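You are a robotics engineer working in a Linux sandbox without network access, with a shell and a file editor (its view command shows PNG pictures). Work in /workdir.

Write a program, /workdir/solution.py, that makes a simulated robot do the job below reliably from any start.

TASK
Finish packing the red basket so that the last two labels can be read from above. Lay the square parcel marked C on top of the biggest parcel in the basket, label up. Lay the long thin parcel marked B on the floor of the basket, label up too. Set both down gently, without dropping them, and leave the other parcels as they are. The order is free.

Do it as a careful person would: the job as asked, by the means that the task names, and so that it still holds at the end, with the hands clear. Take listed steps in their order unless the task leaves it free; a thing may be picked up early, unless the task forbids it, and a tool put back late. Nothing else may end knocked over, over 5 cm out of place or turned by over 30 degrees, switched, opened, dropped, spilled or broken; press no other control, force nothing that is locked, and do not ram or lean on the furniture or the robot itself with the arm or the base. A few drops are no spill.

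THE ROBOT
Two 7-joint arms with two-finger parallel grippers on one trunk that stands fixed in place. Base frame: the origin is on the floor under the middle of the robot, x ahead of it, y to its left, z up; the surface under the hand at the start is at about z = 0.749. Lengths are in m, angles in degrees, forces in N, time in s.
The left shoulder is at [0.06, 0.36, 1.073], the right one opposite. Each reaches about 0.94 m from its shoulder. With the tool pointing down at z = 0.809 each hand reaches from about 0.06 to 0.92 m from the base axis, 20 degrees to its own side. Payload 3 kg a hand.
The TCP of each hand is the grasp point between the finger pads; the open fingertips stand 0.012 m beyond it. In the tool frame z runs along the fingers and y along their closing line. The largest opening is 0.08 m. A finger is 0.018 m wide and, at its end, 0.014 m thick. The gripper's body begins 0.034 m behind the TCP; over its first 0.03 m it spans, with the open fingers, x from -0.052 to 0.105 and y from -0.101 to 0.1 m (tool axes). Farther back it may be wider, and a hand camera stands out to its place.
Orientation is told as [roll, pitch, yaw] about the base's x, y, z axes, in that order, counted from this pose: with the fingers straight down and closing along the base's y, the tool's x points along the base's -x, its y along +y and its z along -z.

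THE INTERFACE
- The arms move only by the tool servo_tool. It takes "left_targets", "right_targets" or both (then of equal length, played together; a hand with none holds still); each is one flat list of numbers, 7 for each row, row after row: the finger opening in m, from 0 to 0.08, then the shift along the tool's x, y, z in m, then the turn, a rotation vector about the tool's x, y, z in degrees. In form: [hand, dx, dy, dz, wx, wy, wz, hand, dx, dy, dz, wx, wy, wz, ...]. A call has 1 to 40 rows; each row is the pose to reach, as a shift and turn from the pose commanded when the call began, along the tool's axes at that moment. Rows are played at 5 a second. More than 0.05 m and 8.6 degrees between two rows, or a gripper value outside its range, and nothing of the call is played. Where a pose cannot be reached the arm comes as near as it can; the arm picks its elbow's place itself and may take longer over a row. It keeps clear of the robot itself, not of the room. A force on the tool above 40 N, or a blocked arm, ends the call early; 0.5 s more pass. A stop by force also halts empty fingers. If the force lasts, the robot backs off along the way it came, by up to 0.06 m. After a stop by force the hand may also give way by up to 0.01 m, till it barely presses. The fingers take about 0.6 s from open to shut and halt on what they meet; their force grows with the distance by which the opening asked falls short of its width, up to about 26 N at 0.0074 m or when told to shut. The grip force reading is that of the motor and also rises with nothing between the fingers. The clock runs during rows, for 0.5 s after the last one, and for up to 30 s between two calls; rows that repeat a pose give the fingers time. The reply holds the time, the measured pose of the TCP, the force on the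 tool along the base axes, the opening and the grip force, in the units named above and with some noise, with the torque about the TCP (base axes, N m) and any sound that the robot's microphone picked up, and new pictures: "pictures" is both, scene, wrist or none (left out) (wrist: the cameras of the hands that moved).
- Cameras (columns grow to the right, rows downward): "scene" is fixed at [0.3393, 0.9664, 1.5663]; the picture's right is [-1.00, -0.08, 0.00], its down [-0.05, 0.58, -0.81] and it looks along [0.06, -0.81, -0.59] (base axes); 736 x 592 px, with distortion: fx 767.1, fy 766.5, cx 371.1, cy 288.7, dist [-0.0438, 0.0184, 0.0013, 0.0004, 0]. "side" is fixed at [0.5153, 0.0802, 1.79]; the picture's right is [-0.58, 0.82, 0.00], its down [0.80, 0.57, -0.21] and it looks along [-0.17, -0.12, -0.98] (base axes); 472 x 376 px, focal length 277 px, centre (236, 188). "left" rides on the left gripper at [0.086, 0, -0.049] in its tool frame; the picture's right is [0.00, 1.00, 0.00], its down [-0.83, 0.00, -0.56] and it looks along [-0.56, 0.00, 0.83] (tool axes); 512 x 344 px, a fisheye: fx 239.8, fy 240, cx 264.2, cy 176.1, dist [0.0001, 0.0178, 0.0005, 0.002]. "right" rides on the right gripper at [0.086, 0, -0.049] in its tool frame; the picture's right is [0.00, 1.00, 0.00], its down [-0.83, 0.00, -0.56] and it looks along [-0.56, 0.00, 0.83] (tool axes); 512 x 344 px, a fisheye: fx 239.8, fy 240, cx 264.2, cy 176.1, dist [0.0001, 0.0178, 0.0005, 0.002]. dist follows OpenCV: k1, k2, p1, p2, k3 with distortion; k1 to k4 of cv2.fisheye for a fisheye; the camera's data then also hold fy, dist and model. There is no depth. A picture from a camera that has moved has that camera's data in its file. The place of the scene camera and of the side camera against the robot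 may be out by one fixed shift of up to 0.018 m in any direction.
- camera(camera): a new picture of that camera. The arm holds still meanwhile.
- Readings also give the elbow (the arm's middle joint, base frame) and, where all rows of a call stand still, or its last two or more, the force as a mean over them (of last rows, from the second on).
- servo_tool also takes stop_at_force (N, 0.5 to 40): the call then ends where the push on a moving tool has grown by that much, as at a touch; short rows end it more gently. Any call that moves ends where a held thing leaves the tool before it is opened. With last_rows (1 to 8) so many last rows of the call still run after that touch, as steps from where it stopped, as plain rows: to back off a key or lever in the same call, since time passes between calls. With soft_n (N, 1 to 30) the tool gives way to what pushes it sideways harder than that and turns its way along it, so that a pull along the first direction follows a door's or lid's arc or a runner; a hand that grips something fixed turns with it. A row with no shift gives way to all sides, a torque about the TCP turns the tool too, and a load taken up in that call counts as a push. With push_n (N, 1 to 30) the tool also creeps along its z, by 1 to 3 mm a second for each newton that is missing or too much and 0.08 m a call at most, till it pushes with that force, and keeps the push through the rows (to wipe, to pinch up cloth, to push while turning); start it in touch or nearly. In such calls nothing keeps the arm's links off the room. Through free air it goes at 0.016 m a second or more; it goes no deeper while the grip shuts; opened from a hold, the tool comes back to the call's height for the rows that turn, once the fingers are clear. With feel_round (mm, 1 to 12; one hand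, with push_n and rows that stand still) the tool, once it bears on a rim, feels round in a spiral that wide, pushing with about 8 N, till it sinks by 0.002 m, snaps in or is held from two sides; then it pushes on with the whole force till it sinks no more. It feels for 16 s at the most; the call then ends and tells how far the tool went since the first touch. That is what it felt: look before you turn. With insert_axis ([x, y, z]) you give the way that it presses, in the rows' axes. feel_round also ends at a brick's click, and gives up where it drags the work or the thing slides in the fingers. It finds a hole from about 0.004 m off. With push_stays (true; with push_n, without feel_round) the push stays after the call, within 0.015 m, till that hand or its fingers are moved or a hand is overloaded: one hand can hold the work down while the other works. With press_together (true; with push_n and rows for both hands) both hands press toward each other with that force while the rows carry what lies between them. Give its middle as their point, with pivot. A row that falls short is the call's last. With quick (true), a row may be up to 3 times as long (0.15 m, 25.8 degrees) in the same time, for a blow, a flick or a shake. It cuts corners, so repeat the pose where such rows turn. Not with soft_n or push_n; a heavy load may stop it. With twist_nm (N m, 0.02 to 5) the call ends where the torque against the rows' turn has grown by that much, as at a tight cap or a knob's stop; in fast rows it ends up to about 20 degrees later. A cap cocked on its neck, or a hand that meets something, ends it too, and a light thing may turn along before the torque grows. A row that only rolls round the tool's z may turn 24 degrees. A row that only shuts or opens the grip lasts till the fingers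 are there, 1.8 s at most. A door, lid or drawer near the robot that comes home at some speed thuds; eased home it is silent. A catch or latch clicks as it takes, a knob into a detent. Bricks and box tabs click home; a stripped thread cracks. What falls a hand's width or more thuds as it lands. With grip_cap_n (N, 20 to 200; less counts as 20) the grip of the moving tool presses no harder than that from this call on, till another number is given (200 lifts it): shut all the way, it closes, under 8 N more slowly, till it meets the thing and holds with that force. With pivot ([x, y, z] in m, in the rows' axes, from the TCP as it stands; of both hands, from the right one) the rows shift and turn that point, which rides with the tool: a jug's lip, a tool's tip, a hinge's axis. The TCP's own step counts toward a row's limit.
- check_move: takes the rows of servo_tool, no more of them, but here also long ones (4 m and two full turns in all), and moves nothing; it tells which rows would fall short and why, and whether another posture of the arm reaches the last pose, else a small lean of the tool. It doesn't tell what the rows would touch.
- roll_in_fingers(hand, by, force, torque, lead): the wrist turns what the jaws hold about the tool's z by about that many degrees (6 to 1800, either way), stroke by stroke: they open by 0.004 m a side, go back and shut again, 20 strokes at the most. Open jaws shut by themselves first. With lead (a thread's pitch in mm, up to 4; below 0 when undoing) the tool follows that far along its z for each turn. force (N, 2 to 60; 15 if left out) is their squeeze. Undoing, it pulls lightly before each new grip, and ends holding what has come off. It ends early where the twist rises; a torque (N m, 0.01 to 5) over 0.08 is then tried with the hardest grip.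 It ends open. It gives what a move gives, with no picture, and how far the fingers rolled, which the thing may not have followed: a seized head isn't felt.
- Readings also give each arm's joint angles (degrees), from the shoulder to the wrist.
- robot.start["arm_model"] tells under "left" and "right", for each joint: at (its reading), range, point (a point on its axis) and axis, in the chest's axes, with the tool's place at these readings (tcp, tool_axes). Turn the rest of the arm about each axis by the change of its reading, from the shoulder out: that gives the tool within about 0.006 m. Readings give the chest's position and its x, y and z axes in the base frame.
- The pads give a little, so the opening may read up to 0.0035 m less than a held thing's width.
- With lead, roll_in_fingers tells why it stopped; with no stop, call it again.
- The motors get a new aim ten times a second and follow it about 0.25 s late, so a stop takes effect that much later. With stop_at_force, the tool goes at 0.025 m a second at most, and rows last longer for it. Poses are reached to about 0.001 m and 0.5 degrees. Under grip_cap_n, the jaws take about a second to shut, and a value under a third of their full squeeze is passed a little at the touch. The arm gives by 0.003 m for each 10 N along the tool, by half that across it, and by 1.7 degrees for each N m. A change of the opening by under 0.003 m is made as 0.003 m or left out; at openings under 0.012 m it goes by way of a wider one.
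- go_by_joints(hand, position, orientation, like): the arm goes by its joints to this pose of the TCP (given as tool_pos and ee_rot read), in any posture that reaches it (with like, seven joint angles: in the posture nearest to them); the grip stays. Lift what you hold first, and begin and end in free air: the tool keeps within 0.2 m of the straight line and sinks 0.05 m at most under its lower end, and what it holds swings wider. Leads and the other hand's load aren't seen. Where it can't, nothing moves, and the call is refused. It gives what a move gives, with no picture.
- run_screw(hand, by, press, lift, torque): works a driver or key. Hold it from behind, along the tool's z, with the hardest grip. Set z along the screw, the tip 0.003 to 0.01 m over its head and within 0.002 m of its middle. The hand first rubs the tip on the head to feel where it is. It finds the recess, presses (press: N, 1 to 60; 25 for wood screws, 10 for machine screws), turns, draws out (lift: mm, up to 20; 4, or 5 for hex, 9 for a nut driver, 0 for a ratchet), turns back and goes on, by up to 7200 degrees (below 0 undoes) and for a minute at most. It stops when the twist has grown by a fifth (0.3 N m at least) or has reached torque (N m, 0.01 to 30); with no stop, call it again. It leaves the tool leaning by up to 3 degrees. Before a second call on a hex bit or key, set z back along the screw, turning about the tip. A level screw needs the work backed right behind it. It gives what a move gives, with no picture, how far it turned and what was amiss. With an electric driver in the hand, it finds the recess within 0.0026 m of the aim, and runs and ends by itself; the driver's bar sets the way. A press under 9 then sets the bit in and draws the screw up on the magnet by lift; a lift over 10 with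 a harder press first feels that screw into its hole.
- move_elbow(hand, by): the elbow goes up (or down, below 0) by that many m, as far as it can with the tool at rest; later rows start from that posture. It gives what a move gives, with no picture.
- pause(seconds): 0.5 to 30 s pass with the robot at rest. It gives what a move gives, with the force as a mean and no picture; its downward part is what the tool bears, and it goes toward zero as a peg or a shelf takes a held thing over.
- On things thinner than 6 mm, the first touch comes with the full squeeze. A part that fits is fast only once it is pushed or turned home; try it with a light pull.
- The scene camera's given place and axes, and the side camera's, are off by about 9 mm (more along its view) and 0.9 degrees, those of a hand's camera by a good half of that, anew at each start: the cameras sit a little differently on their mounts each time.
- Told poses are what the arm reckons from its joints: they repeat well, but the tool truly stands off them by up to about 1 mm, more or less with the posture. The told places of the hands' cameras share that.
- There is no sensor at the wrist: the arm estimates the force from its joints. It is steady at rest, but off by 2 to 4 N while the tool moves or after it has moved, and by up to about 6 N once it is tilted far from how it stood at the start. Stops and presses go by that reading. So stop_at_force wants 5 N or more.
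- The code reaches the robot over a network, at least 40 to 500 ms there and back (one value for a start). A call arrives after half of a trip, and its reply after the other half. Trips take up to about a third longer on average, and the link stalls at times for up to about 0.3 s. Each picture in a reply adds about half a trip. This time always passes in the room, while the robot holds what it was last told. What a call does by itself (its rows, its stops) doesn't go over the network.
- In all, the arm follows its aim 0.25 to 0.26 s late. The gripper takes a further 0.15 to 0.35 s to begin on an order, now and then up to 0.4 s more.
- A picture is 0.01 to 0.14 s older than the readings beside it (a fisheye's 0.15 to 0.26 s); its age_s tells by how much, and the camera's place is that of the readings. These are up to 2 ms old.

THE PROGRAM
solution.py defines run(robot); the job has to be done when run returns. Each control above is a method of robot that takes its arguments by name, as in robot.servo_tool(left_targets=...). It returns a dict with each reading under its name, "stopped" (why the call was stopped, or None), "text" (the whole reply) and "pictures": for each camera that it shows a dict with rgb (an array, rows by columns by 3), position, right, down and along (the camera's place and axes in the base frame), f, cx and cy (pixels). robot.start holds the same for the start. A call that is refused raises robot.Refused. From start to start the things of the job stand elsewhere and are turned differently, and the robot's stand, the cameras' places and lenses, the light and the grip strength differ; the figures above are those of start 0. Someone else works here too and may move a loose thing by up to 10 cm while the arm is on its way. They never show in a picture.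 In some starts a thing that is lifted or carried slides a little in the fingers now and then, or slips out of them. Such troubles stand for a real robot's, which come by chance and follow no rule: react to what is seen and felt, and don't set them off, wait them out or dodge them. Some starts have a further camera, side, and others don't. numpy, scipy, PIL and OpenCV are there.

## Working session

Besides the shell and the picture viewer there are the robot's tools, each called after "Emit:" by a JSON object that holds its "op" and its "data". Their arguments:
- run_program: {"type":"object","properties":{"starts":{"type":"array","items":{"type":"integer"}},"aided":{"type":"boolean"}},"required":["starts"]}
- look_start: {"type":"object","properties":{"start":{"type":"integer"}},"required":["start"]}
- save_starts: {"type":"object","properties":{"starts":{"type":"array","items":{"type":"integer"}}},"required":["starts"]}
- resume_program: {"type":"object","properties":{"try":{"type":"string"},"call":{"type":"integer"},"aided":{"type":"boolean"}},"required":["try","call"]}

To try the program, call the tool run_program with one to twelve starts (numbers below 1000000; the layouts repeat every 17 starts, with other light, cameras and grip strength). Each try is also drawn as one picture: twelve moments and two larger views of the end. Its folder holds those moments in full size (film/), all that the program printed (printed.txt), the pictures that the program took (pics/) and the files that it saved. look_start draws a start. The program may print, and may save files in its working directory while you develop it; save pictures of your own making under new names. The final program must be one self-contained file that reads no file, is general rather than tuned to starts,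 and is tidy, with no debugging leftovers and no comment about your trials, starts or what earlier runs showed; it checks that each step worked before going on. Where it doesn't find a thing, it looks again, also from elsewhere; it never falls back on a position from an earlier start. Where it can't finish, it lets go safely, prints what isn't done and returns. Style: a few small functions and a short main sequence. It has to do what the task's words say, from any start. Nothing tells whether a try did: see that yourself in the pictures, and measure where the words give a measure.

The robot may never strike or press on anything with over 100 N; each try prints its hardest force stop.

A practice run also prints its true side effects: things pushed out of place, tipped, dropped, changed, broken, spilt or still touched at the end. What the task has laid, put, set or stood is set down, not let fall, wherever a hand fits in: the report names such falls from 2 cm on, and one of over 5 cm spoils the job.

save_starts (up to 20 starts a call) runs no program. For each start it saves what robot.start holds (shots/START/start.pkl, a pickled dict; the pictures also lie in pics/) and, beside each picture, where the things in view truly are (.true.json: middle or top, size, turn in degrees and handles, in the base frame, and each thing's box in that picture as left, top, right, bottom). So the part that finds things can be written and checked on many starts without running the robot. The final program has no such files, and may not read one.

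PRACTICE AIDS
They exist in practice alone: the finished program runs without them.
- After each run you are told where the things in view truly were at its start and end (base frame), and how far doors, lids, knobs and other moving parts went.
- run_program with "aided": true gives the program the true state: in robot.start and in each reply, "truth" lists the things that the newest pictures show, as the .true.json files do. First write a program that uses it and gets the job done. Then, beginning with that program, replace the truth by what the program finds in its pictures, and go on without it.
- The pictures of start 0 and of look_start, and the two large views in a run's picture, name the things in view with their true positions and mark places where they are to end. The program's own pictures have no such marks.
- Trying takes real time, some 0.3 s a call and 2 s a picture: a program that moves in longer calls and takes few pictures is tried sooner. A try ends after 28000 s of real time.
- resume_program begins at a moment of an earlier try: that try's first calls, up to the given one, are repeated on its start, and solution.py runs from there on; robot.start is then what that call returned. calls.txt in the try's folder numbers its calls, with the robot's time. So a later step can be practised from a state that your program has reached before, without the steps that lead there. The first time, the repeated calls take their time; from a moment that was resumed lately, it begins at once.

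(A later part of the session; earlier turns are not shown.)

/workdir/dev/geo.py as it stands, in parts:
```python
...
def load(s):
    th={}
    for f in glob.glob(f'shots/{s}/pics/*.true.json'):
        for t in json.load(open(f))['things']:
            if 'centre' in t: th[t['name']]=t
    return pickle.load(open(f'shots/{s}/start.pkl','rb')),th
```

Emit:
{"op": "run_program", "data": {"starts": [125,126,129,130,131,132,133,134,136,137,113,108], "aided": true}}

```text
start 125: the program ran to its end; ended at 153 s after 80 calls; force stops 0; side effects: none; picture: runs/006_start125/film.png
truly, at the start (base frame, m): square parcel middle [0.316, 0.335, 0.775], turned 49.0 degrees; big parcel middle [0.737, 0.111, 0.795], turned -88.0 degrees; thin stick parcel middle [0.396, -0.405, 0.771], turned -163.0 degrees; red basket top [0.679, 0.055, 0.763], turned -87.0 degrees; red basket middle [0.679, 0.055, 0.819], turned -87.0 degrees; tiny parcel middle [0.709, -0.069, 0.77], turned 2.0 degrees
truly, at the end (base frame, m): square parcel middle [0.737, 0.111, 0.843], turned -177.0 degrees; big parcel middle [0.737, 0.111, 0.795], turned -88.0 degrees; thin stick parcel middle [0.662, -0.01, 0.775], turned -9.0 degrees; red basket top [0.679, 0.055, 0.763], turned -87.0 degrees
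k parcel [0.661, -0.01, 0.787] -8.0 0 [0.774, 0.799]
   moved move thin stick parcel [0.662, -0.01, 0.776] -9.0 0 [0.763, 0.788]
   right 77.3 [ 6.285e-01 -5.300e-03  7.815e-01  1.716e+02  1.000e-01] ["stopped in row 28 (right hand): the force on the tool changed by as much as was asked; the commanded pose now lies on the row's line, as far along as the tool got"] [ 0.9 -0.5  0.4] 0.0289 [  18.3   46.    15.    96.9  -17.2   39.3 -129.2]
   grip 79.0 0.036000000000000004 0.0357 0.1 [ 0.6285 -0.0053  0.7815] [ 0.9 -0.4  0. ]
square parcel attempt 0 [ 0.316  0.335  0.759 49.   ] 0
   option left [ 0.316  0.335  0.759 49.   ] Grasp(along=0, height=0.018, lean=20, opening=0.08) 0.0139 [ 7.37000e-01  1.11000e-01  8.27000e-01 -1.76875e+02] 0.0277
   plan 0.4 [ 7.37000e-01  1.11000e-01  8.27000e-01 -1.76875e+02] True
   grip 95.4 0.08 0.0802 0.1 [0.3164 0.3357 0.9486] [ 1.1 -0.2  1.5]
   moved move square parcel [0.318, 0.275, 0.775] 49.0 0 [0.759, 0.792]
   moved close square parcel square parcel [0.318, 0.256, 0.775] 49.0 0 [0.759, 0.791]
TROUBLE it moved
   moved trouble square parcel [0.318, 0.239, 0.775] 48.0 0 [0.759, 0.791]
   grip 98.5 0.08 0.0802 0.0 [0.3157 0.3344 0.8373] [ 0.4 -0.4  0.8]
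square parcel attempt 1 [ 0.318  0.239  0.759 48.   ] 0
   option left [ 0.318  0.239  0.759 48.   ] Grasp(along=0, height=0.018, lean=20, opening=0.08) 0.023 [ 7.37000e-01  1.11000e-01  8.27000e-01 -1.76875e+02] 0.0277
   plan 0.5 [ 7.37000e-01  1.11000e-01  8.27000e-01 -1.76875e+02] True
   grip 108.3 0.08 0.0802 0.1 [0.3191 0.2386 0.9497] [-0.4 -0.6  1.2]
   moved grip square parcel [0.319, 0.24, 0.776] 48.0 0 [0.759, 0.792]
   grip 117.3 0 0.0733 40.4 [0.3183 0.2399 0.7772] [ 0.  -0.4  1.5]
   moved move square parcel [0.319, 0.239, 0.947] 48.0 1 [0.931, 0.964]
   moved move square parcel [0.737, 0.112, 0.948] -177.0 1 [0.932, 0.965]
   over [ 7.372e-01  1.120e-01  9.494e-01 -1.767e+02  2.020e+01] [  -9.1   35.4   34.7   98.5  -44.    39.5 -127.6]
   moved move square parcel [0.737, 0.11, 0.856] -177.0 0 [0.84, 0.872]
   moved move square parcel [0.737, 0.111, 0.844] -177.0 0 [0.827, 0.86]
   left 141.1 [ 7.365e-01  1.106e-01  8.448e-01 -1.771e+02  2.010e+01] ["stopped in row 33 (left hand): the force on the tool changed by as much as was asked; the commanded pose now lies on the row's line, as far along as the tool got"] [-0.9  0.   1.5] 0.0733 [  -4.    45.    27.4   97.   -52.2   31.5 -120.9]
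   grip 142.5 0.08 0.0802 0.1 [0.7365 0.1105 0.8448] [-0.8 -0.8  1.3]

start 126: the program ran to its end; ended at 148 s after 69 calls; force stops 0; side effects: none; picture: runs/006_start126/film.png
truly, at the start (base frame, m): square parcel middle [0.483, 0.341, 0.767], turned 50.0 degrees; big parcel middle [0.778, 0.059, 0.787], turned -97.0 degrees; thin stick parcel middle [0.332, -0.037, 0.763], turned -106.0 degrees; red basket top [0.712, 0.013, 0.755], turned -97.0 degrees; tiny parcel middle [0.721, -0.114, 0.762], turned -8.0 degrees; red basket middle [0.712, 0.013, 0.811], turned -97.0 degrees; short roll parcel middle [0.811, -0.103, 0.766], turned -98.0 degrees
truly, at the end (base frame, m): square parcel middle [0.775, 0.06, 0.835], turned -7.0 degrees; big parcel middle [0.778, 0.059, 0.787], turned -97.0 degrees; thin stick parcel middle [0.685, -0.049, 0.767], turned -18.0 degrees; red basket top [0.712, 0.013, 0.755], turned -97.0 degrees
thin stick parcel attempt 0 [ 3.32e-01 -3.70e-02  7.51e-01 -1.06e+02] 0
   option right [ 3.32e-01 -3.70e-02  7.51e-01  7.40e+01] Grasp(along=0.035, height=0.018, lean=0, opening=0.049) 0.1034 [ 6.84000e-01 -4.90000e-02  7.55000e-01  1.61875e+02] 0.0112
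   plan 1.3 [ 6.84000e-01 -4.90000e-02  7.55000e-01  1.61875e+02] True
   grip 48.1 0.049 0.0488 0.0 [ 0.3408 -0.0041  0.941 ] [ 0.8 -0.2  0.2]
   grip 57.6 0 0.0288 39.9 [ 0.3425 -0.0033  0.7691] [0.9 0.  1.9]
   moved move thin stick parcel [0.332, -0.038, 0.935] -106.0 1 [0.922, 0.948]
   moved move thin stick parcel [0.686, -0.05, 0.934] -19.0 1 [0.921, 0.946]
   over [ 6.522e-01 -3.820e-02  9.405e-01  1.616e+02 -2.000e-01] [   5.1   32.7   27.6   96.   -17.5   55.8 -122.7]
   moved move thin stick parcel [0.686, -0.049, 0.854] -18.0 0 [0.842, 0.867]
   moved move thin stick parcel [0.684, -0.05, 0.778] -19.0 0 [0.766, 0.791]
   moved move thin stick parcel [0.685, -0.049, 0.767] -18.0 0 [0.755, 0.779]
   right 81.7 [ 6.514e-01 -3.730e-02  7.735e-01  1.621e+02  3.000e-01] ["stopped in row 29 (right hand): the force on the tool changed by as much as was asked; the commanded pose now lies on the row's line, as far along as the tool got"] [1.4 1.4 1.8] 0.0288 [   9.5   48.9   21.4   95.1  -25.5   40.8 -118.3]
   grip 83.1 0.036000000000000004 0.0356 0.0 [ 0.6514 -0.0373  0.7735] [1.3 1.3 1.5]
square parcel attempt 0 [ 0.483  0.341  0.751 50.   ] 0
   option left [ 0.483  0.341  0.751 50.   ] Grasp(along=0, height=0.018, lean=0, opening=0.08) 0.0447 [ 0.775  0.06   0.819 -6.875] 0.02
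   plan 0.4 [ 0.775  0.06   0.819 -6.875] True
   grip 100.4 0.08 0.08 0.0 [0.4827 0.3411 0.9405] [ 0.3 -0.7  2.7]
   grip 110.6 0 0.0732 39.3 [0.4823 0.3414 0.7694] [ 1.7 -0.7  2.5]
   moved move square parcel [0.483, 0.341, 0.938] 50.0 1 [0.922, 0.955]
   moved move square parcel [0.775, 0.06, 0.94] -7.0 0 [0.923, 0.956]
   over [ 0.7754  0.0604  0.9423 -6.8    -0.4   ] [  5.4  55.2  31.1  58.7 -26.7  71.9  26.3]
   moved move square parcel [0.774, 0.061, 0.846] -7.0 1 [0.83, 0.863]
   moved move square parcel [0.775, 0.06, 0.835] -7.0 0 [0.819, 0.851]
   left 132.9 [ 0.7753  0.0605  0.8374 -6.8    -0.2   ] ["stopped in row 29 (left hand): the force on the tool changed by as much as was asked; the commanded pose now lies on the row's line, as far along as the tool got"] [ 1.  -0.7  3. ] 0.0732 [  5.3  63.3  30.1  60.2 -29.9  63.2  27.6]
   grip 135.5 0.08 0.08 0.1 [0.7753 0.0605 0.8374] [ 1.3 -1.   2.2]

start 129: the program ran to its end; ended at 138 s after 68 calls; force stops 0; side effects: none; picture: runs/006_start129/film.png
truly, at the start (base frame, m): square parcel middle [0.275, 0.221, 0.776], turned -17.0 degrees; big parcel middle [0.712, 0.137, 0.796], turned -93.0 degrees; thin stick parcel middle [0.359, -0.368, 0.772], turned -19.0 degrees; red basket top [0.65, 0.086, 0.764], turned -92.0 degrees; red basket middle [0.65, 0.086, 0.82], turned -92.0 degrees; tiny parcel middle [0.669, -0.04, 0.771], turned -3.0 degrees
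truly, at the end (base frame, m): square parcel middle [0.713, 0.136, 0.844], turned 178.0 degrees; big parcel middle [0.712, 0.137, 0.796], turned -93.0 degrees; thin stick parcel middle [0.629, 0.022, 0.776], turned 167.0 degrees; red basket top [0.65, 0.086, 0.764], turned -92.0 degrees
truly, parts that move: left drawer of the table slides from 0 (shut) to 310 (open) mm: 0 at the start, 0 to 0 on the way, 0 at the end
9.   ] 0
   option right [  0.359  -0.368   0.76  -19.   ] Grasp(along=0.035, height=0.018, lean=0, opening=0.049) 0.0428 [6.28000e-01 2.30000e-02 7.64000e-01 1.67188e+02] 0.0113
   plan 1.8 [6.28000e-01 2.30000e-02 7.64000e-01 1.67188e+02] True
   grip 42.2 0.049 0.049 0.1 [ 0.3921 -0.3791  0.9501] [-0.4 -1.1  1.3]
   grip 51.0 0 0.029 22.9 [ 0.3923 -0.3797  0.7778] [-1.4 -0.8  1.1]
   moved move thin stick parcel [0.359, -0.367, 0.944] -19.0 1 [0.932, 0.957]
   moved move thin stick parcel [0.628, 0.022, 0.946] 167.0 0 [0.934, 0.958]
   over [ 5.930e-01  3.040e-02  9.518e-01  1.671e+02 -1.000e-01] [  13.5   28.8   26.    99.7  -14.7   54.7 -121.9]
   moved move thin stick parcel [0.628, 0.023, 0.868] 168.0 0 [0.855, 0.88]
   moved move thin stick parcel [0.629, 0.022, 0.789] 167.0 0 [0.776, 0.801]
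   moved move thin stick parcel [0.629, 0.023, 0.776] 167.0 0 [0.764, 0.788]
   right 76.8 [5.940e-01 3.090e-02 7.816e-01 1.671e+02 0.000e+00] ["stopped in row 28 (right hand): the force on the tool changed by as much as was asked; the commanded pose now lies on the row's line, as far along as the tool got"] [-1.7  0.1  2.6] 0.029 [  17.7   45.9   20.1   98.8  -23.    39.5 -116.9]
   grip 78.2 0.036000000000000004 0.036 0.0 [0.5941 0.031  0.7817] [-1.1 -1.   1.2]
square parcel attempt 0 [  0.275   0.221   0.76  -17.   ] 0
   option left [  0.275   0.221   0.76  -17.   ] Grasp(along=0, height=0.018, lean=20, opening=0.08) 0.0348 [ 7.12000e-01  1.37000e-01  8.28000e-01 -1.81875e+02] 0.0274
   plan 0.4 [ 7.12000e-01  1.37000e-01  8.28000e-01 -1.81875e+02] True
   grip 94.7 0.08 0.08 0.0 [0.2756 0.2209 0.9508] [-0.2 -0.1  0.9]
   grip 103.8 0 0.0733 23.1 [0.2747 0.222  0.7783] [-0.6 -0.6  2. ]
   moved move square parcel [0.274, 0.221, 0.947] -17.0 1 [0.931, 0.964]
   moved move square parcel [0.713, 0.137, 0.948] 178.0 0 [0.932, 0.964]
   over [ 7.125e-01  1.378e-01  9.493e-01 -1.819e+02  1.990e+01] [ -10.6   29.    32.2  107.4  -38.6   33.3 -136. ]
   moved move square parcel [0.713, 0.135, 0.857] 178.0 1 [0.84, 0.874]
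   moved move square parcel [0.712, 0.137, 0.844] 178.0 0 [0.828, 0.86]
   left 125.5 [ 7.121e-01  1.373e-01  8.455e-01 -1.818e+02  2.000e+01] ["stopped in row 33 (left hand): the force on the tool changed by as much as was asked; the commanded pose now lies on the row's line, as far along as the tool got"] [-0.8  0.9  2.6] 0.0733 [  -4.2   39.3   23.3  105.9  -48.8   24.4 -127.2]
   grip 127.0 0.08 0.08 0.1 [0.712  0.1363 0.8456] [-0.4  1.2  2.3]

start 130: the program ran to its end; ended at 152 s after 81 calls; force stops 0; side effects: none; picture: runs/006_start130/film.png
truly, at the start (base frame, m): square parcel middle [0.323, 0.132, 0.769], turned -55.0 degrees; big parcel middle [0.757, -0.015, 0.789], turned -85.0 degrees; thin stick parcel middle [0.378, -0.261, 0.765], turned 118.0 degrees; red basket top [0.703, -0.073, 0.757], turned -84.0 degrees; red basket middle [0.703, -0.073, 0.813], turned -84.0 degrees; tiny parcel middle [0.739, -0.196, 0.764], turned 5.0 degrees
truly, at the end (base frame, m): square parcel middle [0.743, -0.008, 0.837], turned 6.0 degrees; big parcel middle [0.757, -0.015, 0.789], turned -85.0 degrees; thin stick parcel middle [0.69, -0.139, 0.769], turned -5.0 degrees; red basket top [0.703, -0.073, 0.757], turned -84.0 degrees
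 0.1 [ 0.3612 -0.23    0.831 ] [-0.3  0.4 -0.6]
thin stick parcel attempt 1 [  0.372  -0.335   0.753 117.   ] 0
   option right [  0.372  -0.335   0.753 -63.   ] Grasp(along=0.035, height=0.018, lean=0, opening=0.049) 0.0379 [ 6.90e-01 -1.40e-01  7.57e-01  1.75e+02] 0.0109
   plan 1.2 [ 6.90e-01 -1.40e-01  7.57e-01  1.75e+02] True
   grip 58.6 0.049 0.049 0.1 [ 0.3874 -0.3665  0.9426] [ 0.4  0.4 -0.1]
   grip 67.4 0 0.0287 41.4 [ 0.3875 -0.3664  0.7713] [-0.6  0.9 -1. ]
   moved move thin stick parcel [0.372, -0.335, 0.937] 117.0 0 [0.925, 0.949]
   moved move thin stick parcel [0.691, -0.14, 0.937] -5.0 0 [0.924, 0.949]
   over [ 6.556e-01 -1.369e-01  9.431e-01  1.748e+02  0.000e+00] [ -14.8   29.    39.4  105.7  -22.5   53.3 -140. ]
   moved move thin stick parcel [0.691, -0.139, 0.859] -5.0 0 [0.846, 0.871]
   moved move thin stick parcel [0.69, -0.14, 0.781] -5.0 0 [0.769, 0.793]
   moved move thin stick parcel [0.69, -0.139, 0.769] -5.0 0 [0.757, 0.781]
   right 94.0 [ 6.551e-01 -1.360e-01  7.751e-01  1.748e+02  2.000e-01] ["stopped in row 29 (right hand): the force on the tool changed by as much as was asked; the commanded pose now lies on the row's line, as far along as the tool got"] [0.6 0.  1.6] 0.0287 [  -7.1   46.    28.9  104.4  -34.3   38.4 -132.9]
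   grip 95.3 0.036000000000000004 0.0357 0.1 [ 0.6551 -0.136   0.7751] [1.2 0.2 0.5]
square parcel attempt 0 [  0.323   0.132   0.753 -55.   ] 0
   option left [  0.323   0.132   0.753 -55.   ] Grasp(along=0, height=0.018, lean=0, opening=0.08) 0.0581 [ 0.742 -0.007  0.821  5.625] 0.02
   plan 0.4 [ 0.742 -0.007  0.821  5.625] True
   grip 111.6 0.08 0.0801 0.1 [0.3221 0.1326 0.9424] [-1.4 -0.2  1. ]
   grip 120.5 0 0.0733 41.0 [0.3227 0.1324 0.7714] [ 1.4 -0.1  3.9]
   moved move square parcel [0.323, 0.131, 0.94] -55.0 0 [0.924, 0.957]
   moved move square parcel [0.743, -0.008, 0.939] 5.0 0 [0.923, 0.955]
   over [ 0.7426 -0.0078  0.942   5.6     0.    ] [ 18.2  52.8  17.6  58.7 -14.8  70.5  39.8]
   moved move square parcel [0.743, -0.008, 0.848] 5.0 0 [0.832, 0.865]
   moved move square parcel [0.743, -0.008, 0.837] 6.0 0 [0.821, 0.853]
   left 140.3 [ 0.7425 -0.0075  0.8396  5.6     0.    ] ["stopped in row 29 (left hand): the force on the tool changed by as much as was asked; the commanded pose now lies on the row's line, as far along as the tool got"] [-0.1 -0.2  1.9] 0.0733 [ 18.9  60.   15.8  60.8 -15.5  61.1  40.2]
   grip 141.5 0.08 0.0801 0.0 [ 0.7424 -0.0075  0.8395] [-0.3 -0.3  1.8]

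start 131: the program ran to its end; ended at 137 s after 69 calls; force stops 0; side effects: none; picture: runs/006_start131/film.png
truly, at the start (base frame, m): square parcel middle [0.307, 0.216, 0.756], turned 69.0 degrees; big parcel middle [0.747, 0.094, 0.776], turned -93.0 degrees; thin stick parcel middle [0.331, -0.271, 0.752], turned -96.0 degrees; red basket top [0.684, 0.044, 0.744], turned -93.0 degrees; red basket middle [0.684, 0.044, 0.8], turned -93.0 degrees; left drawer of the table middle [0.473, 0.165, 0.645], slid to 0.0 (shut 0.0, open 0.31); tiny parcel middle [0.702, -0.083, 0.751], turned -4.0 degrees
truly, at the end (base frame, m): square parcel middle [0.748, 0.094, 0.824], turned -3.0 degrees; big parcel middle [0.747, 0.094, 0.776], turned -93.0 degrees; thin stick parcel middle [0.664, -0.02, 0.756], turned -15.0 degrees; red basket top [0.684, 0.044, 0.744], turned -93.0 degrees
truly, parts that move: left drawer of the table slides from 0 (shut) to 310 (open) mm: 0 at the start, 0 to 0 on the way, 0 at the end; right drawer of the table slides from 0 (shut) to 310 (open) mm: 0 at the start, 0 to 0 on the way, 0 at the end
ion right [ 0.331 -0.271  0.74  84.   ] Grasp(along=0.035, height=0.018, lean=10, opening=0.049) 0.0309 [ 6.64000e-01 -2.10000e-02  7.44000e-01  1.64375e+02] 0.0123
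   plan 1.7 [ 6.64000e-01 -2.10000e-02  7.44000e-01  1.64375e+02] True
   grip 43.2 0.049 0.049 0.2 [ 0.3351 -0.2366  0.9294] [-0.2  0.  -0.5]
   grip 52.2 0 0.0287 34.4 [ 0.335  -0.2364  0.7586] [-0.2  0.9  2.4]
   moved move thin stick parcel [0.331, -0.271, 0.923] -96.0 0 [0.911, 0.936]
   moved move thin stick parcel [0.664, -0.02, 0.924] -16.0 0 [0.911, 0.936]
   over [ 6.305e-01 -1.100e-02  9.294e-01  1.643e+02  1.020e+01] [  11.7   28.9   23.3  104.1  -26.7   44.9 -114.3]
   moved move thin stick parcel [0.663, -0.021, 0.844] -16.0 0 [0.832, 0.857]
   moved move thin stick parcel [0.664, -0.021, 0.768] -16.0 0 [0.756, 0.781]
   moved move thin stick parcel [0.664, -0.02, 0.756] -15.0 0 [0.744, 0.768]
   right 75.7 [ 6.302e-01 -1.110e-02  7.620e-01  1.648e+02  1.000e+01] ["stopped in row 29 (right hand): the force on the tool changed by as much as was asked; the commanded pose now lies on the row's line, as far along as the tool got"] [-0.2 -1.1  0.2] 0.0287 [  17.1   47.    15.5  100.5  -36.7   31.4 -106.4]
   grip 76.9 0.036000000000000004 0.0357 0.0 [ 0.6301 -0.0111  0.762 ] [-0.5 -1.1  0. ]
square parcel attempt 0 [ 0.307  0.216  0.74  69.   ] 0
   option left [   0.307    0.216    0.74  -111.   ] Grasp(along=0, height=0.018, lean=20, opening=0.08) 0.0152 [ 7.47000e-01  9.40000e-02  8.08000e-01 -1.82812e+02] 0.0274
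   plan 0.4 [ 7.47000e-01  9.40000e-02  8.08000e-01 -1.82812e+02] True
   grip 94.4 0.08 0.08 0.0 [0.306  0.2167 0.93  ] [-0.2 -1.2  1.1]
   grip 103.2 0 0.0734 34.4 [0.3068 0.2162 0.7581] [ 0.  -1.9 -1.1]
   moved move square parcel [0.307, 0.216, 0.928] 69.0 1 [0.912, 0.945]
   moved move square parcel [0.749, 0.097, 0.927] -3.0 0 [0.911, 0.943]
   over [ 7.485e-01  9.630e-02  9.295e-01 -1.826e+02  2.010e+01] [   3.5   36.    20.6   96.2  -32.1   33.7 -139.8]
   moved move square parcel [0.746, 0.095, 0.836] -3.0 0 [0.82, 0.852]
   moved move square parcel [0.748, 0.094, 0.824] -3.0 0 [0.808, 0.84]
   left 124.4 [ 7.475e-01  9.350e-02  8.270e-01 -1.831e+02  2.020e+01] ["stopped in row 32 (left hand): the force on the tool changed by as much as was asked; the commanded pose now lies on the row's line, as far along as the tool got"] [ 2.3 -1.5 -0.6] 0.0734 [   7.3   46.4   15.2   94.1  -38.3   25.3 -134.3]
   grip 125.6 0.08 0.08 0.0 [0.7467 0.0936 0.8265] [ 1.1 -2.4  0.3]

start 132: the program ran to its end; ended at 147 s after 69 calls; force stops 0; side effects: none; picture: runs/006_start132/film.png
truly, at the start (base frame, m): square parcel middle [0.339, 0.099, 0.761], turned -174.0 degrees; big parcel middle [0.723, 0.093, 0.781], turned -97.0 degrees; thin stick parcel middle [0.524, -0.194, 0.757], turned -16.0 degrees; red basket top [0.657, 0.047, 0.749], turned -96.0 degrees; red basket middle [0.657, 0.047, 0.805], turned -96.0 degrees; tiny parcel middle [0.667, -0.081, 0.756], turned -7.0 degrees; short roll parcel middle [0.757, -0.069, 0.76], turned -97.0 degrees
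truly, at the end (base frame, m): square parcel middle [0.723, 0.093, 0.829], turned 174.0 degrees; big parcel middle [0.723, 0.093, 0.781], turned -97.0 degrees; thin stick parcel middle [0.628, 0.057, 0.761], turned 89.0 degrees; red basket top [0.657, 0.047, 0.749], turned -96.0 degrees
 ] Grasp(along=0.075, height=0.018, lean=40, opening=0.049) 0.0066 [ 6.20e-01  8.10e-02  7.49e-01 -9.00e+01] -0.0017
   option left [ 5.24e-01 -1.94e-01  7.45e-01 -1.96e+02] Grasp(along=0.075, height=0.018, lean=30, opening=0.049) 0.0067 [ 6.280e-01  5.800e-02  7.490e-01 -9.125e+01] 0.0078
   plan 3.4 [ 6.280e-01  5.800e-02  7.490e-01 -9.125e+01] True
   grip 49.9 0.049 0.0489 0.0 [ 0.4516 -0.1737  0.9361] [ 1.6  0.5 -1. ]
   grip 59.7 0 0.0288 44.1 [ 0.4528 -0.1739  0.7632] [ 0.8 -0.6 -0.9]
   moved move thin stick parcel [0.524, -0.193, 0.929] -16.0 0 [0.916, 0.941]
   moved move thin stick parcel [0.627, 0.057, 0.928] 90.0 0 [0.915, 0.94]
   over [ 6.263e-01 -1.650e-02  9.340e-01 -9.130e+01  2.980e+01] [ 31.2  44.6  13.   72.4 -31.2  86.  -40.6]
   moved move thin stick parcel [0.627, 0.057, 0.848] 89.0 0 [0.836, 0.86]
   moved move thin stick parcel [0.627, 0.057, 0.773] 89.0 0 [0.761, 0.785]
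   moved move thin stick parcel [0.628, 0.057, 0.762] 89.0 0 [0.749, 0.774]
   left 84.3 [ 6.268e-01 -1.700e-02  7.675e-01 -9.110e+01  3.030e+01] ["stopped in row 31 (left hand): the force on the tool changed by as much as was asked; the commanded pose now lies on the row's line, as far along as the tool got"] [-0.1 -0.4 -0.1] 0.0288 [ 32.7  59.9  10.4  70.2 -34.   74.  -35.3]
   grip 85.7 0.036000000000000004 0.0357 0.1 [ 0.6269 -0.0169  0.7674] [ 0.2 -0.4 -0.4]
square parcel attempt 0 [ 3.39e-01  9.90e-02  7.45e-01 -1.74e+02] 0
   option left [0.339 0.099 0.745 6.   ] Grasp(along=0, height=0.018, lean=0, opening=0.08) 0.0919 [ 0.723  0.093  0.813 -5.625] 0.0292
   plan 0.5 [ 0.723  0.093  0.813 -5.625] True
   grip 103.2 0.08 0.08 0.1 [0.3377 0.0993 0.9351] [ 1.   0.4 -0.6]
   grip 113.1 0 0.0733 44.1 [0.339  0.0992 0.7629] [ 0.  -0.1 -0.6]
   moved move square parcel [0.338, 0.1, 0.934] -174.0 0 [0.917, 0.95]
   moved move square parcel [0.724, 0.094, 0.934] 175.0 0 [0.918, 0.95]
   over [ 0.7236  0.0936  0.9356 -5.3    -0.3   ] [  2.5  40.   25.2  84.3 -18.7  59.7  26.7]
   moved move square parcel [0.722, 0.093, 0.842] 174.0 0 [0.825, 0.858]
   moved move square parcel [0.723, 0.093, 0.829] 174.0 0 [0.813, 0.845]
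   left 133.9 [ 0.7232  0.0926  0.8311 -5.7     0.    ] ["stopped in row 30 (left hand): the force on the tool changed by as much as was asked; the commanded pose now lies on the row's line, as far along as the tool got"] [0.5 0.2 1.5] 0.0733 [  4.9  48.9  21.7  84.7 -21.4  50.6  27.8]
   grip 135.2 0.08 0.08 0.1 [0.7232 0.0926 0.8311] [0.5 0.3 1.3]

start 133: the program ran to its end; ended at 161 s after 68 calls; force stops 0; side effects: none; picture: runs/006_start133/film.png
truly, at the start (base frame, m): square parcel middle [0.381, 0.153, 0.775], turned -75.0 degrees; big parcel middle [0.74, 0.073, 0.795], turned -98.0 degrees; thin stick parcel middle [0.439, -0.213, 0.771], turned -91.0 degrees; red basket top [0.673, 0.028, 0.763], turned -98.0 degrees; red basket middle [0.673, 0.028, 0.819], turned -98.0 degrees; tiny parcel middle [0.681, -0.099, 0.77], turned -8.0 degrees
truly, at the end (base frame, m): square parcel middle [0.74, 0.073, 0.843], turned -8.0 degrees; big parcel middle [0.74, 0.073, 0.795], turned -98.0 degrees; thin stick parcel middle [0.644, -0.033, 0.775], turned 161.0 degrees; red basket top [0.673, 0.028, 0.763], turned -98.0 degrees
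thin stick parcel attempt 0 [  0.439  -0.213   0.759 -91.   ] 0
   option right [  0.439  -0.213   0.759 -91.   ] Grasp(along=0.035, height=0.018, lean=0, opening=0.049) 0.015 [ 6.45000e-01 -3.30000e-02  7.63000e-01  1.60938e+02] 0.0113
   plan 1.2 [ 6.45000e-01 -3.30000e-02  7.63000e-01  1.60938e+02] True
   grip 50.0 0.049 0.049 0.0 [ 0.4387 -0.2483  0.9493] [-1.4  2.1  1. ]
   grip 60.9 0 0.0288 39.0 [ 0.439  -0.2477  0.7772] [-0.1  1.  -0.3]
   moved move thin stick parcel [0.439, -0.215, 0.943] -91.0 0 [0.931, 0.955]
   moved move thin stick parcel [0.645, -0.033, 0.943] 161.0 0 [0.931, 0.956]
   over [ 6.121e-01 -2.140e-02  9.495e-01  1.607e+02 -1.000e-01] [  22.8   24.7    9.6  103.4   -4.9   52.2 -126.1]
   moved move thin stick parcel [0.645, -0.032, 0.865] 161.0 0 [0.853, 0.877]
   moved move thin stick parcel [0.644, -0.033, 0.787] 161.0 0 [0.775, 0.799]
   moved move thin stick parcel [0.644, -0.033, 0.775] 161.0 0 [0.763, 0.787]
   right 91.9 [ 6.108e-01 -2.160e-02  7.812e-01  1.610e+02  2.000e-01] ["stopped in row 29 (right hand): the force on the tool changed by as much as was asked; the commanded pose now lies on the row's line, as far along as the tool got"] [-1.4  2.5  0.7] 0.0288 [  23.6   41.8    8.3  103.6   -9.7   35.1 -123.3]
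   grip 93.6 0.036000000000000004 0.0357 0.1 [ 0.6109 -0.0215  0.7812] [-1.7  2.4  0.4]
square parcel attempt 0 [  0.381   0.153   0.759 -75.   ] 0
   option left [  0.381   0.153   0.759 -75.   ] Grasp(along=0, height=0.018, lean=0, opening=0.08) 0.0446 [ 0.74   0.073  0.827 -7.812] 0.028
   plan 0.4 [ 0.74   0.073  0.827 -7.812] True
   grip 113.1 0.08 0.08 0.0 [0.3808 0.1526 0.9483] [-0.6 -0.7 -0.7]
   grip 124.1 0 0.0733 38.7 [0.3813 0.1528 0.7777] [ 0.1 -0.9  0. ]
   moved move square parcel [0.38, 0.153, 0.946] -75.0 1 [0.929, 0.962]
   moved move square parcel [0.739, 0.073, 0.945] -8.0 1 [0.928, 0.961]
   over [ 0.7399  0.0725  0.9472 -7.9     0.1   ] [15.6 41.9 10.3 75.5 -7.9 63.4 19. ]
   moved move square parcel [0.74, 0.073, 0.855] -8.0 0 [0.839, 0.871]
   moved move square parcel [0.74, 0.073, 0.843] -8.0 0 [0.827, 0.86]
   left 147.1 [ 0.7403  0.0732  0.8463 -7.9    -0.3   ] ["stopped in row 31 (left hand): the force on the tool changed by as much as was asked; the commanded pose now lies on the row's line, as far along as the tool got"] [-0.2 -1.1  0.4] 0.0733 [16.  49.5  9.2 77.8 -8.7 53.  19.3]
   grip 148.6 0.08 0.08 0.0 [0.7402 0.0731 0.8463] [-0.2 -1.4 -0.1]

start 134: the program ran to its end; ended at 138 s after 69 calls; force stops 0; side effects: none; picture: runs/006_start134/film.png
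truly, at the start (base frame, m): square parcel middle [0.466, 0.136, 0.765], turned 12.0 degrees; big parcel middle [0.774, 0.117, 0.785], turned -97.0 degrees; thin stick parcel middle [0.308, -0.193, 0.761], turned -73.0 degrees; red basket top [0.708, 0.072, 0.753], turned -97.0 degrees; tiny parcel middle [0.717, -0.056, 0.76], turned -8.0 degrees; red basket middle [0.708, 0.072, 0.809], turned -97.0 degrees; left drawer of the table middle [0.506, 0.207, 0.654], slid to 0.0 (shut 0.0, open 0.31); short roll parcel middle [0.807, -0.045, 0.764], turned -98.0 degrees
truly, at the end (base frame, m): square parcel middle [0.774, 0.118, 0.833], turned -7.0 degrees; big parcel middle [0.774, 0.117, 0.785], turned -97.0 degrees; thin stick parcel middle [0.679, 0.009, 0.765], turned -19.0 degrees; red basket top [0.708, 0.072, 0.753], turned -97.0 degrees
truly, parts that move: left drawer of the table slides from 0 (shut) to 310 (open) mm: 0 at the start, 0 to 0 on the way, 0 at the end; right drawer of the table slides from 0 (shut) to 310 (open) mm: 0 at the start, 0 to 0 on the way, 0 at the end
thin stick parcel attempt 0 [  0.308  -0.193   0.749 -73.   ] 0
   option right [  0.308  -0.193   0.749 107.   ] Grasp(along=0.035, height=0.018, lean=0, opening=0.049) 0.021 [6.80000e-01 1.00000e-02 7.53000e-01 1.61562e+02] 0.011
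   plan 2.0 [6.80000e-01 1.00000e-02 7.53000e-01 1.61562e+02] True
   grip 45.7 0.049 0.049 0.0 [ 0.2974 -0.1597  0.9387] [ 1.4 -1.   1.7]
   grip 54.9 0 0.0292 20.1 [ 0.298  -0.16    0.7673] [ 0.2 -0.5  1.9]
   moved move thin stick parcel [0.308, -0.192, 0.933] -74.0 0 [0.921, 0.945]
   moved move thin stick parcel [0.679, 0.009, 0.934] -19.0 1 [0.921, 0.946]
   over [6.468e-01 2.100e-02 9.391e-01 1.615e+02 3.000e-01] [  29.9   34.     3.9   89.6   -2.9   56.3 -126.8]
   moved move thin stick parcel [0.679, 0.009, 0.856] -19.0 1 [0.844, 0.869]
   moved move thin stick parcel [0.68, 0.009, 0.777] -19.0 0 [0.765, 0.789]
   moved move thin stick parcel [0.679, 0.009, 0.765] -19.0 0 [0.753, 0.777]
   right 79.3 [ 6.469e-01  2.080e-02  7.710e-01  1.615e+02 -2.000e-01] ["stopped in row 29 (right hand): the force on the tool changed by as much as was asked; the commanded pose now lies on the row's line, as far along as the tool got"] [-1.5 -2.8  2.9] 0.029 [  30.2   50.3    3.2   88.3   -3.3   41.4 -126.7]
   grip 80.6 0.036000000000000004 0.036 0.1 [0.6469 0.0208 0.7709] [-1.1 -2.7  2. ]
square parcel attempt 0 [ 0.466  0.136  0.749 12.   ] 0
   option left [ 0.466  0.136  0.749 12.   ] Grasp(along=0, height=0.018, lean=0, opening=0.08) 0.031 [ 0.774  0.117  0.817 -6.875] 0.0292
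   plan 0.4 [ 0.774  0.117  0.817 -6.875] True
   grip 97.3 0.08 0.08 0.0 [0.4653 0.1355 0.9389] [-1.5  0.3  0.4]
   grip 107.0 0 0.0734 19.5 [0.4661 0.1359 0.767 ] [0.4 0.2 0.9]
   moved move square parcel [0.465, 0.136, 0.937] 11.0 0 [0.92, 0.953]
   moved move square parcel [0.774, 0.118, 0.938] -7.0 0 [0.922, 0.954]
   over [ 0.774   0.1172  0.9399 -6.9    -0.4   ] [ -1.5  49.8  31.5  69.2 -25.8  67.3  23.6]
   moved move square parcel [0.773, 0.117, 0.845] -7.0 0 [0.829, 0.862]
   moved move square parcel [0.774, 0.118, 0.834] -7.0 0 [0.817, 0.85]
   left 126.4 [ 0.774   0.1174  0.8349 -6.8     0.    ] ["stopped in row 30 (left hand): the force on the tool changed by as much as was asked; the commanded pose now lies on the row's line, as far along as the tool got"] [-1.5 -0.2  1.8] 0.0734 [  0.3  57.8  27.8  69.9 -27.5  58.6  24.3]
   grip 127.6 0.08 0.08 0.1 [0.774  0.1174 0.8349] [-1.5  0.1  1.3]

start 136: the program ran to its end; ended at 133 s after 69 calls; force stops 0; side effects: none; picture: runs/006_start136/film.png
truly, at the start (base frame, m): square parcel middle [0.303, 0.067, 0.763], turned -167.0 degrees; big parcel middle [0.747, 0.141, 0.783], turned -96.0 degrees; thin stick parcel middle [0.517, -0.316, 0.759], turned -100.0 degrees; red basket top [0.683, 0.093, 0.751], turned -95.0 degrees; red basket middle [0.683, 0.093, 0.807], turned -95.0 degrees
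truly, at the end (base frame, m): square parcel middle [0.747, 0.14, 0.831], turned 175.0 degrees; big parcel middle [0.747, 0.141, 0.783], turned -96.0 degrees; thin stick parcel middle [0.657, 0.031, 0.763], turned -16.0 degrees; red basket top [0.683, 0.093, 0.751], turned -95.0 degrees
truly, parts that move: left drawer of the table slides from 0 (shut) to 310 (open) mm: 0 at the start, 0 to 0 on the way, 0 at the end
thin stick parcel attempt 0 [   0.517   -0.316    0.747 -100.   ] 0
   option right [ 0.517 -0.316  0.747 80.   ] Grasp(along=0.035, height=0.018, lean=0, opening=0.049) 0.1354 [6.58000e-01 3.10000e-02 7.51000e-01 1.64688e+02] 0.0113
   plan 1.2 [6.58000e-01 3.10000e-02 7.51000e-01 1.64688e+02] True
   grip 43.2 0.049 0.049 0.1 [ 0.5232 -0.2817  0.9361] [0.4 0.5 1.5]
   grip 52.3 0 0.029 30.0 [ 0.5227 -0.2824  0.7657] [-0.2  0.1  2.6]
   moved move thin stick parcel [0.517, -0.315, 0.93] -100.0 0 [0.918, 0.942]
   moved move thin stick parcel [0.658, 0.032, 0.93] -16.0 0 [0.918, 0.942]
   over [6.250e-01 4.040e-02 9.361e-01 1.647e+02 2.000e-01] [  17.9   34.8   21.1   91.4  -14.4   56.3 -121.1]
   moved move thin stick parcel [0.658, 0.032, 0.85] -16.0 0 [0.838, 0.862]
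   moved move thin stick parcel [0.657, 0.032, 0.774] -16.0 0 [0.762, 0.787]
   moved move thin stick parcel [0.658, 0.031, 0.763] -16.0 0 [0.751, 0.775]
   right 74.9 [6.244e-01 3.950e-02 7.693e-01 1.646e+02 1.000e-01] ["stopped in row 30 (right hand): the force on the tool changed by as much as was asked; the commanded pose now lies on the row's line, as far along as the tool got"] [ 0.  -1.6  0.5] 0.029 [  20.6   51.1   17.1   90.1  -20.1   41.9 -117.8]
   grip 76.1 0.036000000000000004 0.036 0.0 [0.6234 0.0398 0.7692] [ 0.9 -0.7  0.5]
square parcel attempt 0 [ 3.03e-01  6.70e-02  7.47e-01 -1.67e+02] 0
   option left [ 0.303  0.067  0.747 13.   ] Grasp(along=0, height=0.018, lean=0, opening=0.08) 0.0905 [ 0.747  0.141  0.815 -4.688] 0.0285
   plan 0.5 [ 0.747  0.141  0.815 -4.688] True
   grip 92.6 0.08 0.08 0.1 [0.3027 0.0666 0.9371] [-0.2  0.5  0.4]
   grip 101.8 0 0.0732 30.3 [0.303  0.0679 0.7652] [-1.7 -1.8  2. ]
   moved move square parcel [0.303, 0.067, 0.935] -167.0 1 [0.918, 0.951]
   moved move square parcel [0.747, 0.14, 0.933] 176.0 0 [0.917, 0.95]
   over [ 0.7475  0.1405  0.9356 -4.6     0.1   ] [-11.2  46.   39.6  81.  -30.3  63.9  28.5]
   moved move square parcel [0.747, 0.141, 0.844] 176.0 0 [0.827, 0.86]
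   moved move square parcel [0.747, 0.14, 0.831] 175.0 0 [0.815, 0.847]
   left 122.1 [ 0.7472  0.1407  0.8336 -5.     -0.2   ] ["stopped in row 31 (left hand): the force on the tool changed by as much as was asked; the commanded pose now lies on the row's line, as far along as the tool got"] [-0.8  0.2  1.7] 0.0732 [ -8.9  54.1  35.5  81.8 -35.1  55.2  30.6]
   grip 123.3 0.08 0.08 0.2 [0.7472 0.1407 0.8335] [-0.6 -0.2  1.5]

start 137: the program ran to its end; ended at 140 s after 69 calls; force stops 0; side effects: none; picture: runs/006_start137/film.png
truly, at the start (base frame, m): square parcel middle [0.405, 0.294, 0.768], turned 7.0 degrees; big parcel middle [0.75, 0.156, 0.788], turned -89.0 degrees; thin stick parcel middle [0.622, -0.231, 0.764], turned -22.0 degrees; red basket top [0.691, 0.102, 0.756], turned -89.0 degrees; red basket middle [0.691, 0.102, 0.812], turned -89.0 degrees; tiny parcel middle [0.717, -0.023, 0.763], turned 0.0 degrees; short roll parcel middle [0.805, 0.0, 0.767], turned -90.0 degrees
truly, at the end (base frame, m): square parcel middle [0.751, 0.155, 0.836], turned 1.0 degrees; big parcel middle [0.75, 0.156, 0.788], turned -89.0 degrees; thin stick parcel middle [0.672, 0.035, 0.768], turned -11.0 degrees; red basket top [0.691, 0.102, 0.756], turned -89.0 degrees
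thin stick parcel attempt 0 [  0.622  -0.231   0.752 -22.   ] 0
   option right [  0.622  -0.231   0.752 158.   ] Grasp(along=0.035, height=0.018, lean=0, opening=0.049) 0.0151 [6.72000e-01 3.70000e-02 7.56000e-01 1.69688e+02] 0.011
   plan 1.4 [6.72000e-01 3.70000e-02 7.56000e-01 1.69688e+02] True
   grip 47.4 0.049 0.0488 0.1 [ 0.5898 -0.2184  0.9412] [-0.3 -1.3  1.3]
   grip 56.6 0 0.0287 33.3 [ 0.5894 -0.218   0.7702] [ 1.1 -1.   1.3]
   moved move thin stick parcel [0.622, -0.231, 0.936] -22.0 0 [0.924, 0.948]
   moved move thin stick parcel [0.672, 0.037, 0.936] -10.0 1 [0.923, 0.949]
   over [6.373e-01 4.360e-02 9.420e-01 1.699e+02 6.000e-01] [  60.7   39.3  -32.7   87.4   22.9   59.7 -147.5]
   moved move thin stick parcel [0.672, 0.036, 0.858] -11.0 0 [0.846, 0.87]
   moved move thin stick parcel [0.672, 0.036, 0.78] -10.0 1 [0.767, 0.793]
   moved move thin stick parcel [0.672, 0.036, 0.768] -11.0 0 [0.756, 0.781]
   right 79.6 [6.373e-01 4.310e-02 7.748e-01 1.697e+02 0.000e+00] ["stopped in row 29 (right hand): the force on the tool changed by as much as was asked; the commanded pose now lies on the row's line, as far along as the tool got"] [ 0.1 -1.3  2.4] 0.0287 [  55.9   54.7  -25.7   85.9   29.4   46.3 -150.6]
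   grip 80.9 0.036000000000000004 0.0356 0.1 [0.6378 0.0422 0.7745] [ 0.2 -0.5  1.7]
square parcel attempt 0 [0.405 0.294 0.752 7.   ] 0
   option left [0.405 0.294 0.752 7.   ] Grasp(along=0, height=0.018, lean=0, opening=0.08) 0.0614 [0.75  0.156 0.82  0.625] 0.0289
   plan 0.4 [0.75  0.156 0.82  0.625] True
   grip 97.2 0.08 0.0799 0.0 [0.4049 0.2942 0.9417] [0.5 1.5 1.7]
   grip 106.7 0 0.0733 32.9 [0.4045 0.2937 0.7697] [0.  1.9 3.1]
   moved move square parcel [0.405, 0.294, 0.941] 8.0 0 [0.924, 0.957]
   moved move square parcel [0.751, 0.156, 0.941] 1.0 0 [0.925, 0.957]
   over [0.7504 0.1572 0.9422 0.7    0.1   ] [ -5.9  41.8  29.7  81.9 -21.9  62.2  28.5]
   moved move square parcel [0.751, 0.154, 0.849] 1.0 0 [0.833, 0.865]
   moved move square parcel [0.751, 0.155, 0.836] 1.0 0 [0.82, 0.852]
   left 127.3 [0.7504 0.1556 0.8372 0.7    0.    ] ["stopped in row 29 (left hand): the force on the tool changed by as much as was asked; the commanded pose now lies on the row's line, as far along as the tool got"] [-0.5  0.2  3.3] 0.0733 [ -4.5  50.6  27.2  82.9 -26.3  52.9  30.9]
   grip 128.6 0.08 0.0799 0.1 [0.7504 0.1556 0.8372] [-0.5  0.3  3.3]

start 113: the program ran to its end; ended at 145 s after 69 calls; force stops 0; side effects: none; picture: runs/006_start113/film.png
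truly, at the start (base frame, m): square parcel middle [0.367, 0.187, 0.76], turned -55.0 degrees; big parcel middle [0.801, 0.041, 0.78], turned -85.0 degrees; thin stick parcel middle [0.422, -0.205, 0.756], turned 118.0 degrees; red basket top [0.747, -0.018, 0.748], turned -85.0 degrees; red basket middle [0.747, -0.018, 0.804], turned -85.0 degrees
truly, at the end (base frame, m): square parcel middle [0.783, 0.057, 0.828], turned 4.0 degrees; big parcel middle [0.801, 0.041, 0.78], turned -85.0 degrees; thin stick parcel middle [0.732, -0.084, 0.76], turned 175.0 degrees; red basket top [0.747, -0.018, 0.748], turned -85.0 degrees
truly, parts that move: left drawer of the table slides from 0 (shut) to 310 (open) mm: 0 at the start, 0 to 0 on the way, 0 at the end
  -0.205   0.744 118.   ] 0
   option right [  0.422  -0.205   0.744 118.   ] Grasp(along=0.035, height=0.018, lean=0, opening=0.049) 0.0918 [ 7.33000e-01 -8.40000e-02  7.48000e-01  1.74688e+02] 0.0112
   plan 1.3 [ 7.33000e-01 -8.40000e-02  7.48000e-01  1.74688e+02] True
   grip 48.2 0.049 0.049 0.1 [ 0.406  -0.1739  0.9344] [ 2.1  1.4 -1.4]
   grip 57.4 0 0.0288 36.8 [ 0.4054 -0.1741  0.762 ] [-1.3  3.   1.5]
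   moved move thin stick parcel [0.422, -0.206, 0.928] 118.0 0 [0.916, 0.941]
   moved move thin stick parcel [0.734, -0.084, 0.928] 175.0 1 [0.916, 0.94]
   over [ 6.986e-01 -8.080e-02  9.341e-01  1.744e+02  1.000e-01] [  18.7   34.     5.9   90.6   -3.7   55.4 -148.7]
   moved move thin stick parcel [0.733, -0.083, 0.85] 175.0 0 [0.838, 0.863]
   moved move thin stick parcel [0.733, -0.084, 0.772] 174.0 0 [0.759, 0.784]
   moved move thin stick parcel [0.733, -0.084, 0.76] 175.0 1 [0.748, 0.772]
   right 81.3 [ 6.982e-01 -8.060e-02  7.662e-01  1.749e+02  2.000e-01] ["stopped in row 29 (right hand): the force on the tool changed by as much as was asked; the commanded pose now lies on the row's line, as far along as the tool got"] [1.  0.9 0.2] 0.0288 [  19.7   50.4    4.6   89.2   -5.1   40.3 -148.4]
   moved grip thin stick parcel [0.732, -0.084, 0.76] 175.0 0 [0.748, 0.772]
   grip 82.9 0.036000000000000004 0.0359 0.0 [ 0.6977 -0.0806  0.766 ] [1.5 1.1 0. ]
square parcel attempt 0 [  0.367   0.187   0.744 -55.   ] 0
   option left [  0.367   0.187   0.744 -55.   ] Grasp(along=0, height=0.018, lean=0, opening=0.08) 0.0624 [0.784 0.057 0.812 5.   ] 0.0103
   plan 0.4 [0.784 0.057 0.812 5.   ] True
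   grip 99.9 0.08 0.08 0.0 [0.3675 0.1869 0.9332] [ 0.2 -1.2 -0.1]
   grip 109.6 0 0.0734 37.3 [0.3679 0.1869 0.7623] [ 0.2 -1.6  0.1]
   moved move square parcel [0.367, 0.187, 0.932] -55.0 0 [0.916, 0.948]
   moved move square parcel [0.782, 0.056, 0.931] 4.0 0 [0.915, 0.948]
   over [ 0.7832  0.0561  0.9339  4.6    -0.1   ] [ 14.8  55.8  15.1  53.9 -13.   71.6  32.1]
   moved move square parcel [0.783, 0.058, 0.84] 4.0 0 [0.823, 0.856]
   moved move square parcel [0.784, 0.057, 0.828] 4.0 0 [0.812, 0.844]
   left 131.3 [0.7847 0.0568 0.8306 5.     0.    ] ["stopped in row 31 (left hand): the force on the tool changed by as much as was asked; the commanded pose now lies on the row's line, as far along as the tool got"] [ 0.2 -0.9  0. ] 0.0734 [ 15.6  63.9  13.3  54.3 -13.6  63.1  32.8]
   grip 132.7 0.08 0.08 0.1 [0.7837 0.0572 0.8302] [ 0.7 -1.1  0.1]

start 108: the program ran to its end; ended at 145 s after 80 calls; force stops 0; side effects: none; picture: runs/006_start108/film.png
truly, at the start (base frame, m): square parcel middle [0.316, 0.335, 0.773], turned 49.0 degrees; big parcel middle [0.737, 0.111, 0.793], turned -88.0 degrees; thin stick parcel middle [0.396, -0.405, 0.769], turned -163.0 degrees; red basket top [0.679, 0.055, 0.761], turned -87.0 degrees; tiny parcel middle [0.709, -0.069, 0.768], turned 2.0 degrees; red basket middle [0.679, 0.055, 0.817], turned -87.0 degrees; short roll parcel middle [0.796, -0.044, 0.772], turned -88.0 degrees; left drawer of the table middle [0.458, 0.155, 0.662], slid to 0.0 (shut 0.0, open 0.31)
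truly, at the end (base frame, m): square parcel middle [0.739, 0.112, 0.841], turned -177.0 degrees; big parcel middle [0.737, 0.111, 0.793], turned -88.0 degrees; thin stick parcel middle [0.663, -0.01, 0.773], turned -8.0 degrees; red basket top [0.679, 0.055, 0.761], turned -87.0 degrees
truly, parts that move: left drawer of the table slides from 0 (shut) to 310 (open) mm: 0 at the start, 0 to 0 on the way, 0 at the end; right drawer of the table slides from 0 (shut) to 310 (open) mm: 0 at the start, 0 to 0 on the way, 0 at the end
941] -8.0 0 [0.929, 0.954]
   over [ 6.284e-01 -5.600e-03  9.468e-01  1.717e+02  4.000e-01] [  11.6   30.3   23.7   97.7  -14.6   54.7 -130.9]
   moved move thin stick parcel [0.662, -0.01, 0.861] -8.0 1 [0.849, 0.873]
   moved move thin stick parcel [0.662, -0.009, 0.785] -8.0 0 [0.773, 0.798]
   moved move thin stick parcel [0.663, -0.01, 0.773] -8.0 0 [0.761, 0.785]
   right 73.8 [ 6.287e-01 -5.600e-03  7.791e-01  1.721e+02  0.000e+00] ["stopped in row 29 (right hand): the force on the tool changed by as much as was asked; the commanded pose now lies on the row's line, as far along as the tool got"] [-0.9 -0.9  2.5] 0.029 [  14.8   47.1   18.9   96.6  -21.7   40.  -127.2]
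   grip 74.9 0.036000000000000004 0.036 0.1 [ 0.6287 -0.0056  0.779 ] [-0.5 -0.5  0.8]
square parcel attempt 0 [ 0.316  0.335  0.757 49.   ] 0
   option left [ 0.316  0.335  0.757 49.   ] Grasp(along=0, height=0.018, lean=20, opening=0.08) 0.0137 [ 7.37000e-01  1.11000e-01  8.25000e-01 -1.76875e+02] 0.0277
   plan 0.4 [ 7.37000e-01  1.11000e-01  8.25000e-01 -1.76875e+02] True
   grip 90.1 0.08 0.08 0.0 [0.3152 0.3353 0.9469] [ 0.1 -0.4  0.2]
   moved move square parcel [0.335, 0.283, 0.773] 49.0 0 [0.757, 0.789]
TROUBLE it moved
   grip 92.7 0.08 0.08 0.0 [0.3167 0.3351 0.8351] [ 0.4 -1.1  0.9]
square parcel attempt 1 [ 0.335  0.283  0.757 49.   ] 0
   option left [ 0.335  0.283  0.757 49.   ] Grasp(along=0, height=0.018, lean=20, opening=0.08) 0.0322 [ 7.37000e-01  1.11000e-01  8.25000e-01 -1.76875e+02] 0.0277
   plan 0.4 [ 7.37000e-01  1.11000e-01  8.25000e-01 -1.76875e+02] True
   grip 101.5 0.08 0.08 0.1 [0.3344 0.2826 0.9473] [ 0.3 -0.5  1.4]
   grip 110.0 0 0.0733 20.8 [0.335  0.2831 0.7757] [0.2 0.7 3.9]
   moved move square parcel [0.335, 0.284, 0.945] 49.0 0 [0.928, 0.961]
   moved move square parcel [0.739, 0.113, 0.946] -176.0 0 [0.93, 0.963]
   over [ 7.376e-01  1.116e-01  9.474e-01 -1.764e+02  2.030e+01] [ -10.9   36.5   37.1   98.2  -46.3   40.2 -126.1]
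   moved move square parcel [0.738, 0.112, 0.854] -177.0 0 [0.838, 0.871]
   moved move square parcel [0.738, 0.112, 0.841] -177.0 0 [0.825, 0.857]
   left 133.4 [ 7.368e-01  1.109e-01  8.423e-01 -1.770e+02  1.990e+01] ["stopped in row 34 (left hand): the force on the tool changed by as much as was asked; the commanded pose now lies on the row's line, as far along as the tool got"] [ 0.8 -0.4  0. ] 0.0733 [  -5.5   46.1   29.5   96.4  -54.5   32.7 -119.8]
   grip 134.8 0.08 0.08 0.1 [0.7369 0.1109 0.8423] [ 1.1 -0.4 -0.5]
```

```bash
cd /workdir && cat > dev/mont.py <<'E'
import pickle,sys,numpy as np,cv2
ims=[]
tags=sys.argv[1].split(',')
for f in sys.argv[3:]:
    for e in pickle.load(open(f'runs/{f}/log.pkl','rb')):
        if e['tag'].split()[0] in tags or e['tag'] in tags:
            im=e['picture']['rgb'][...,::-1].copy(); cv2.putText(im,f[9:]+' '+e['side']+' '+e['tag'],(5,20),0,0.6,(0,255,255),1); ims.append(im)
n=int(sys.argv[2])
while len(ims)%n: ims.append(0*ims[0])
cv2.imwrite('/tmp/m.png',np.vstack([np.hstack(ims[i:i+n]) for i in range(0,len(ims),n)]))
E
python dev/mont.py start,park,survey,basket1,basket2,end 3 006_start126; cp /tmp/m.png /tmp/a.png; python dev/mont.py hover,close,held,lifted,over,low,left,done 4 006_start126
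```

```text
(no output)
```

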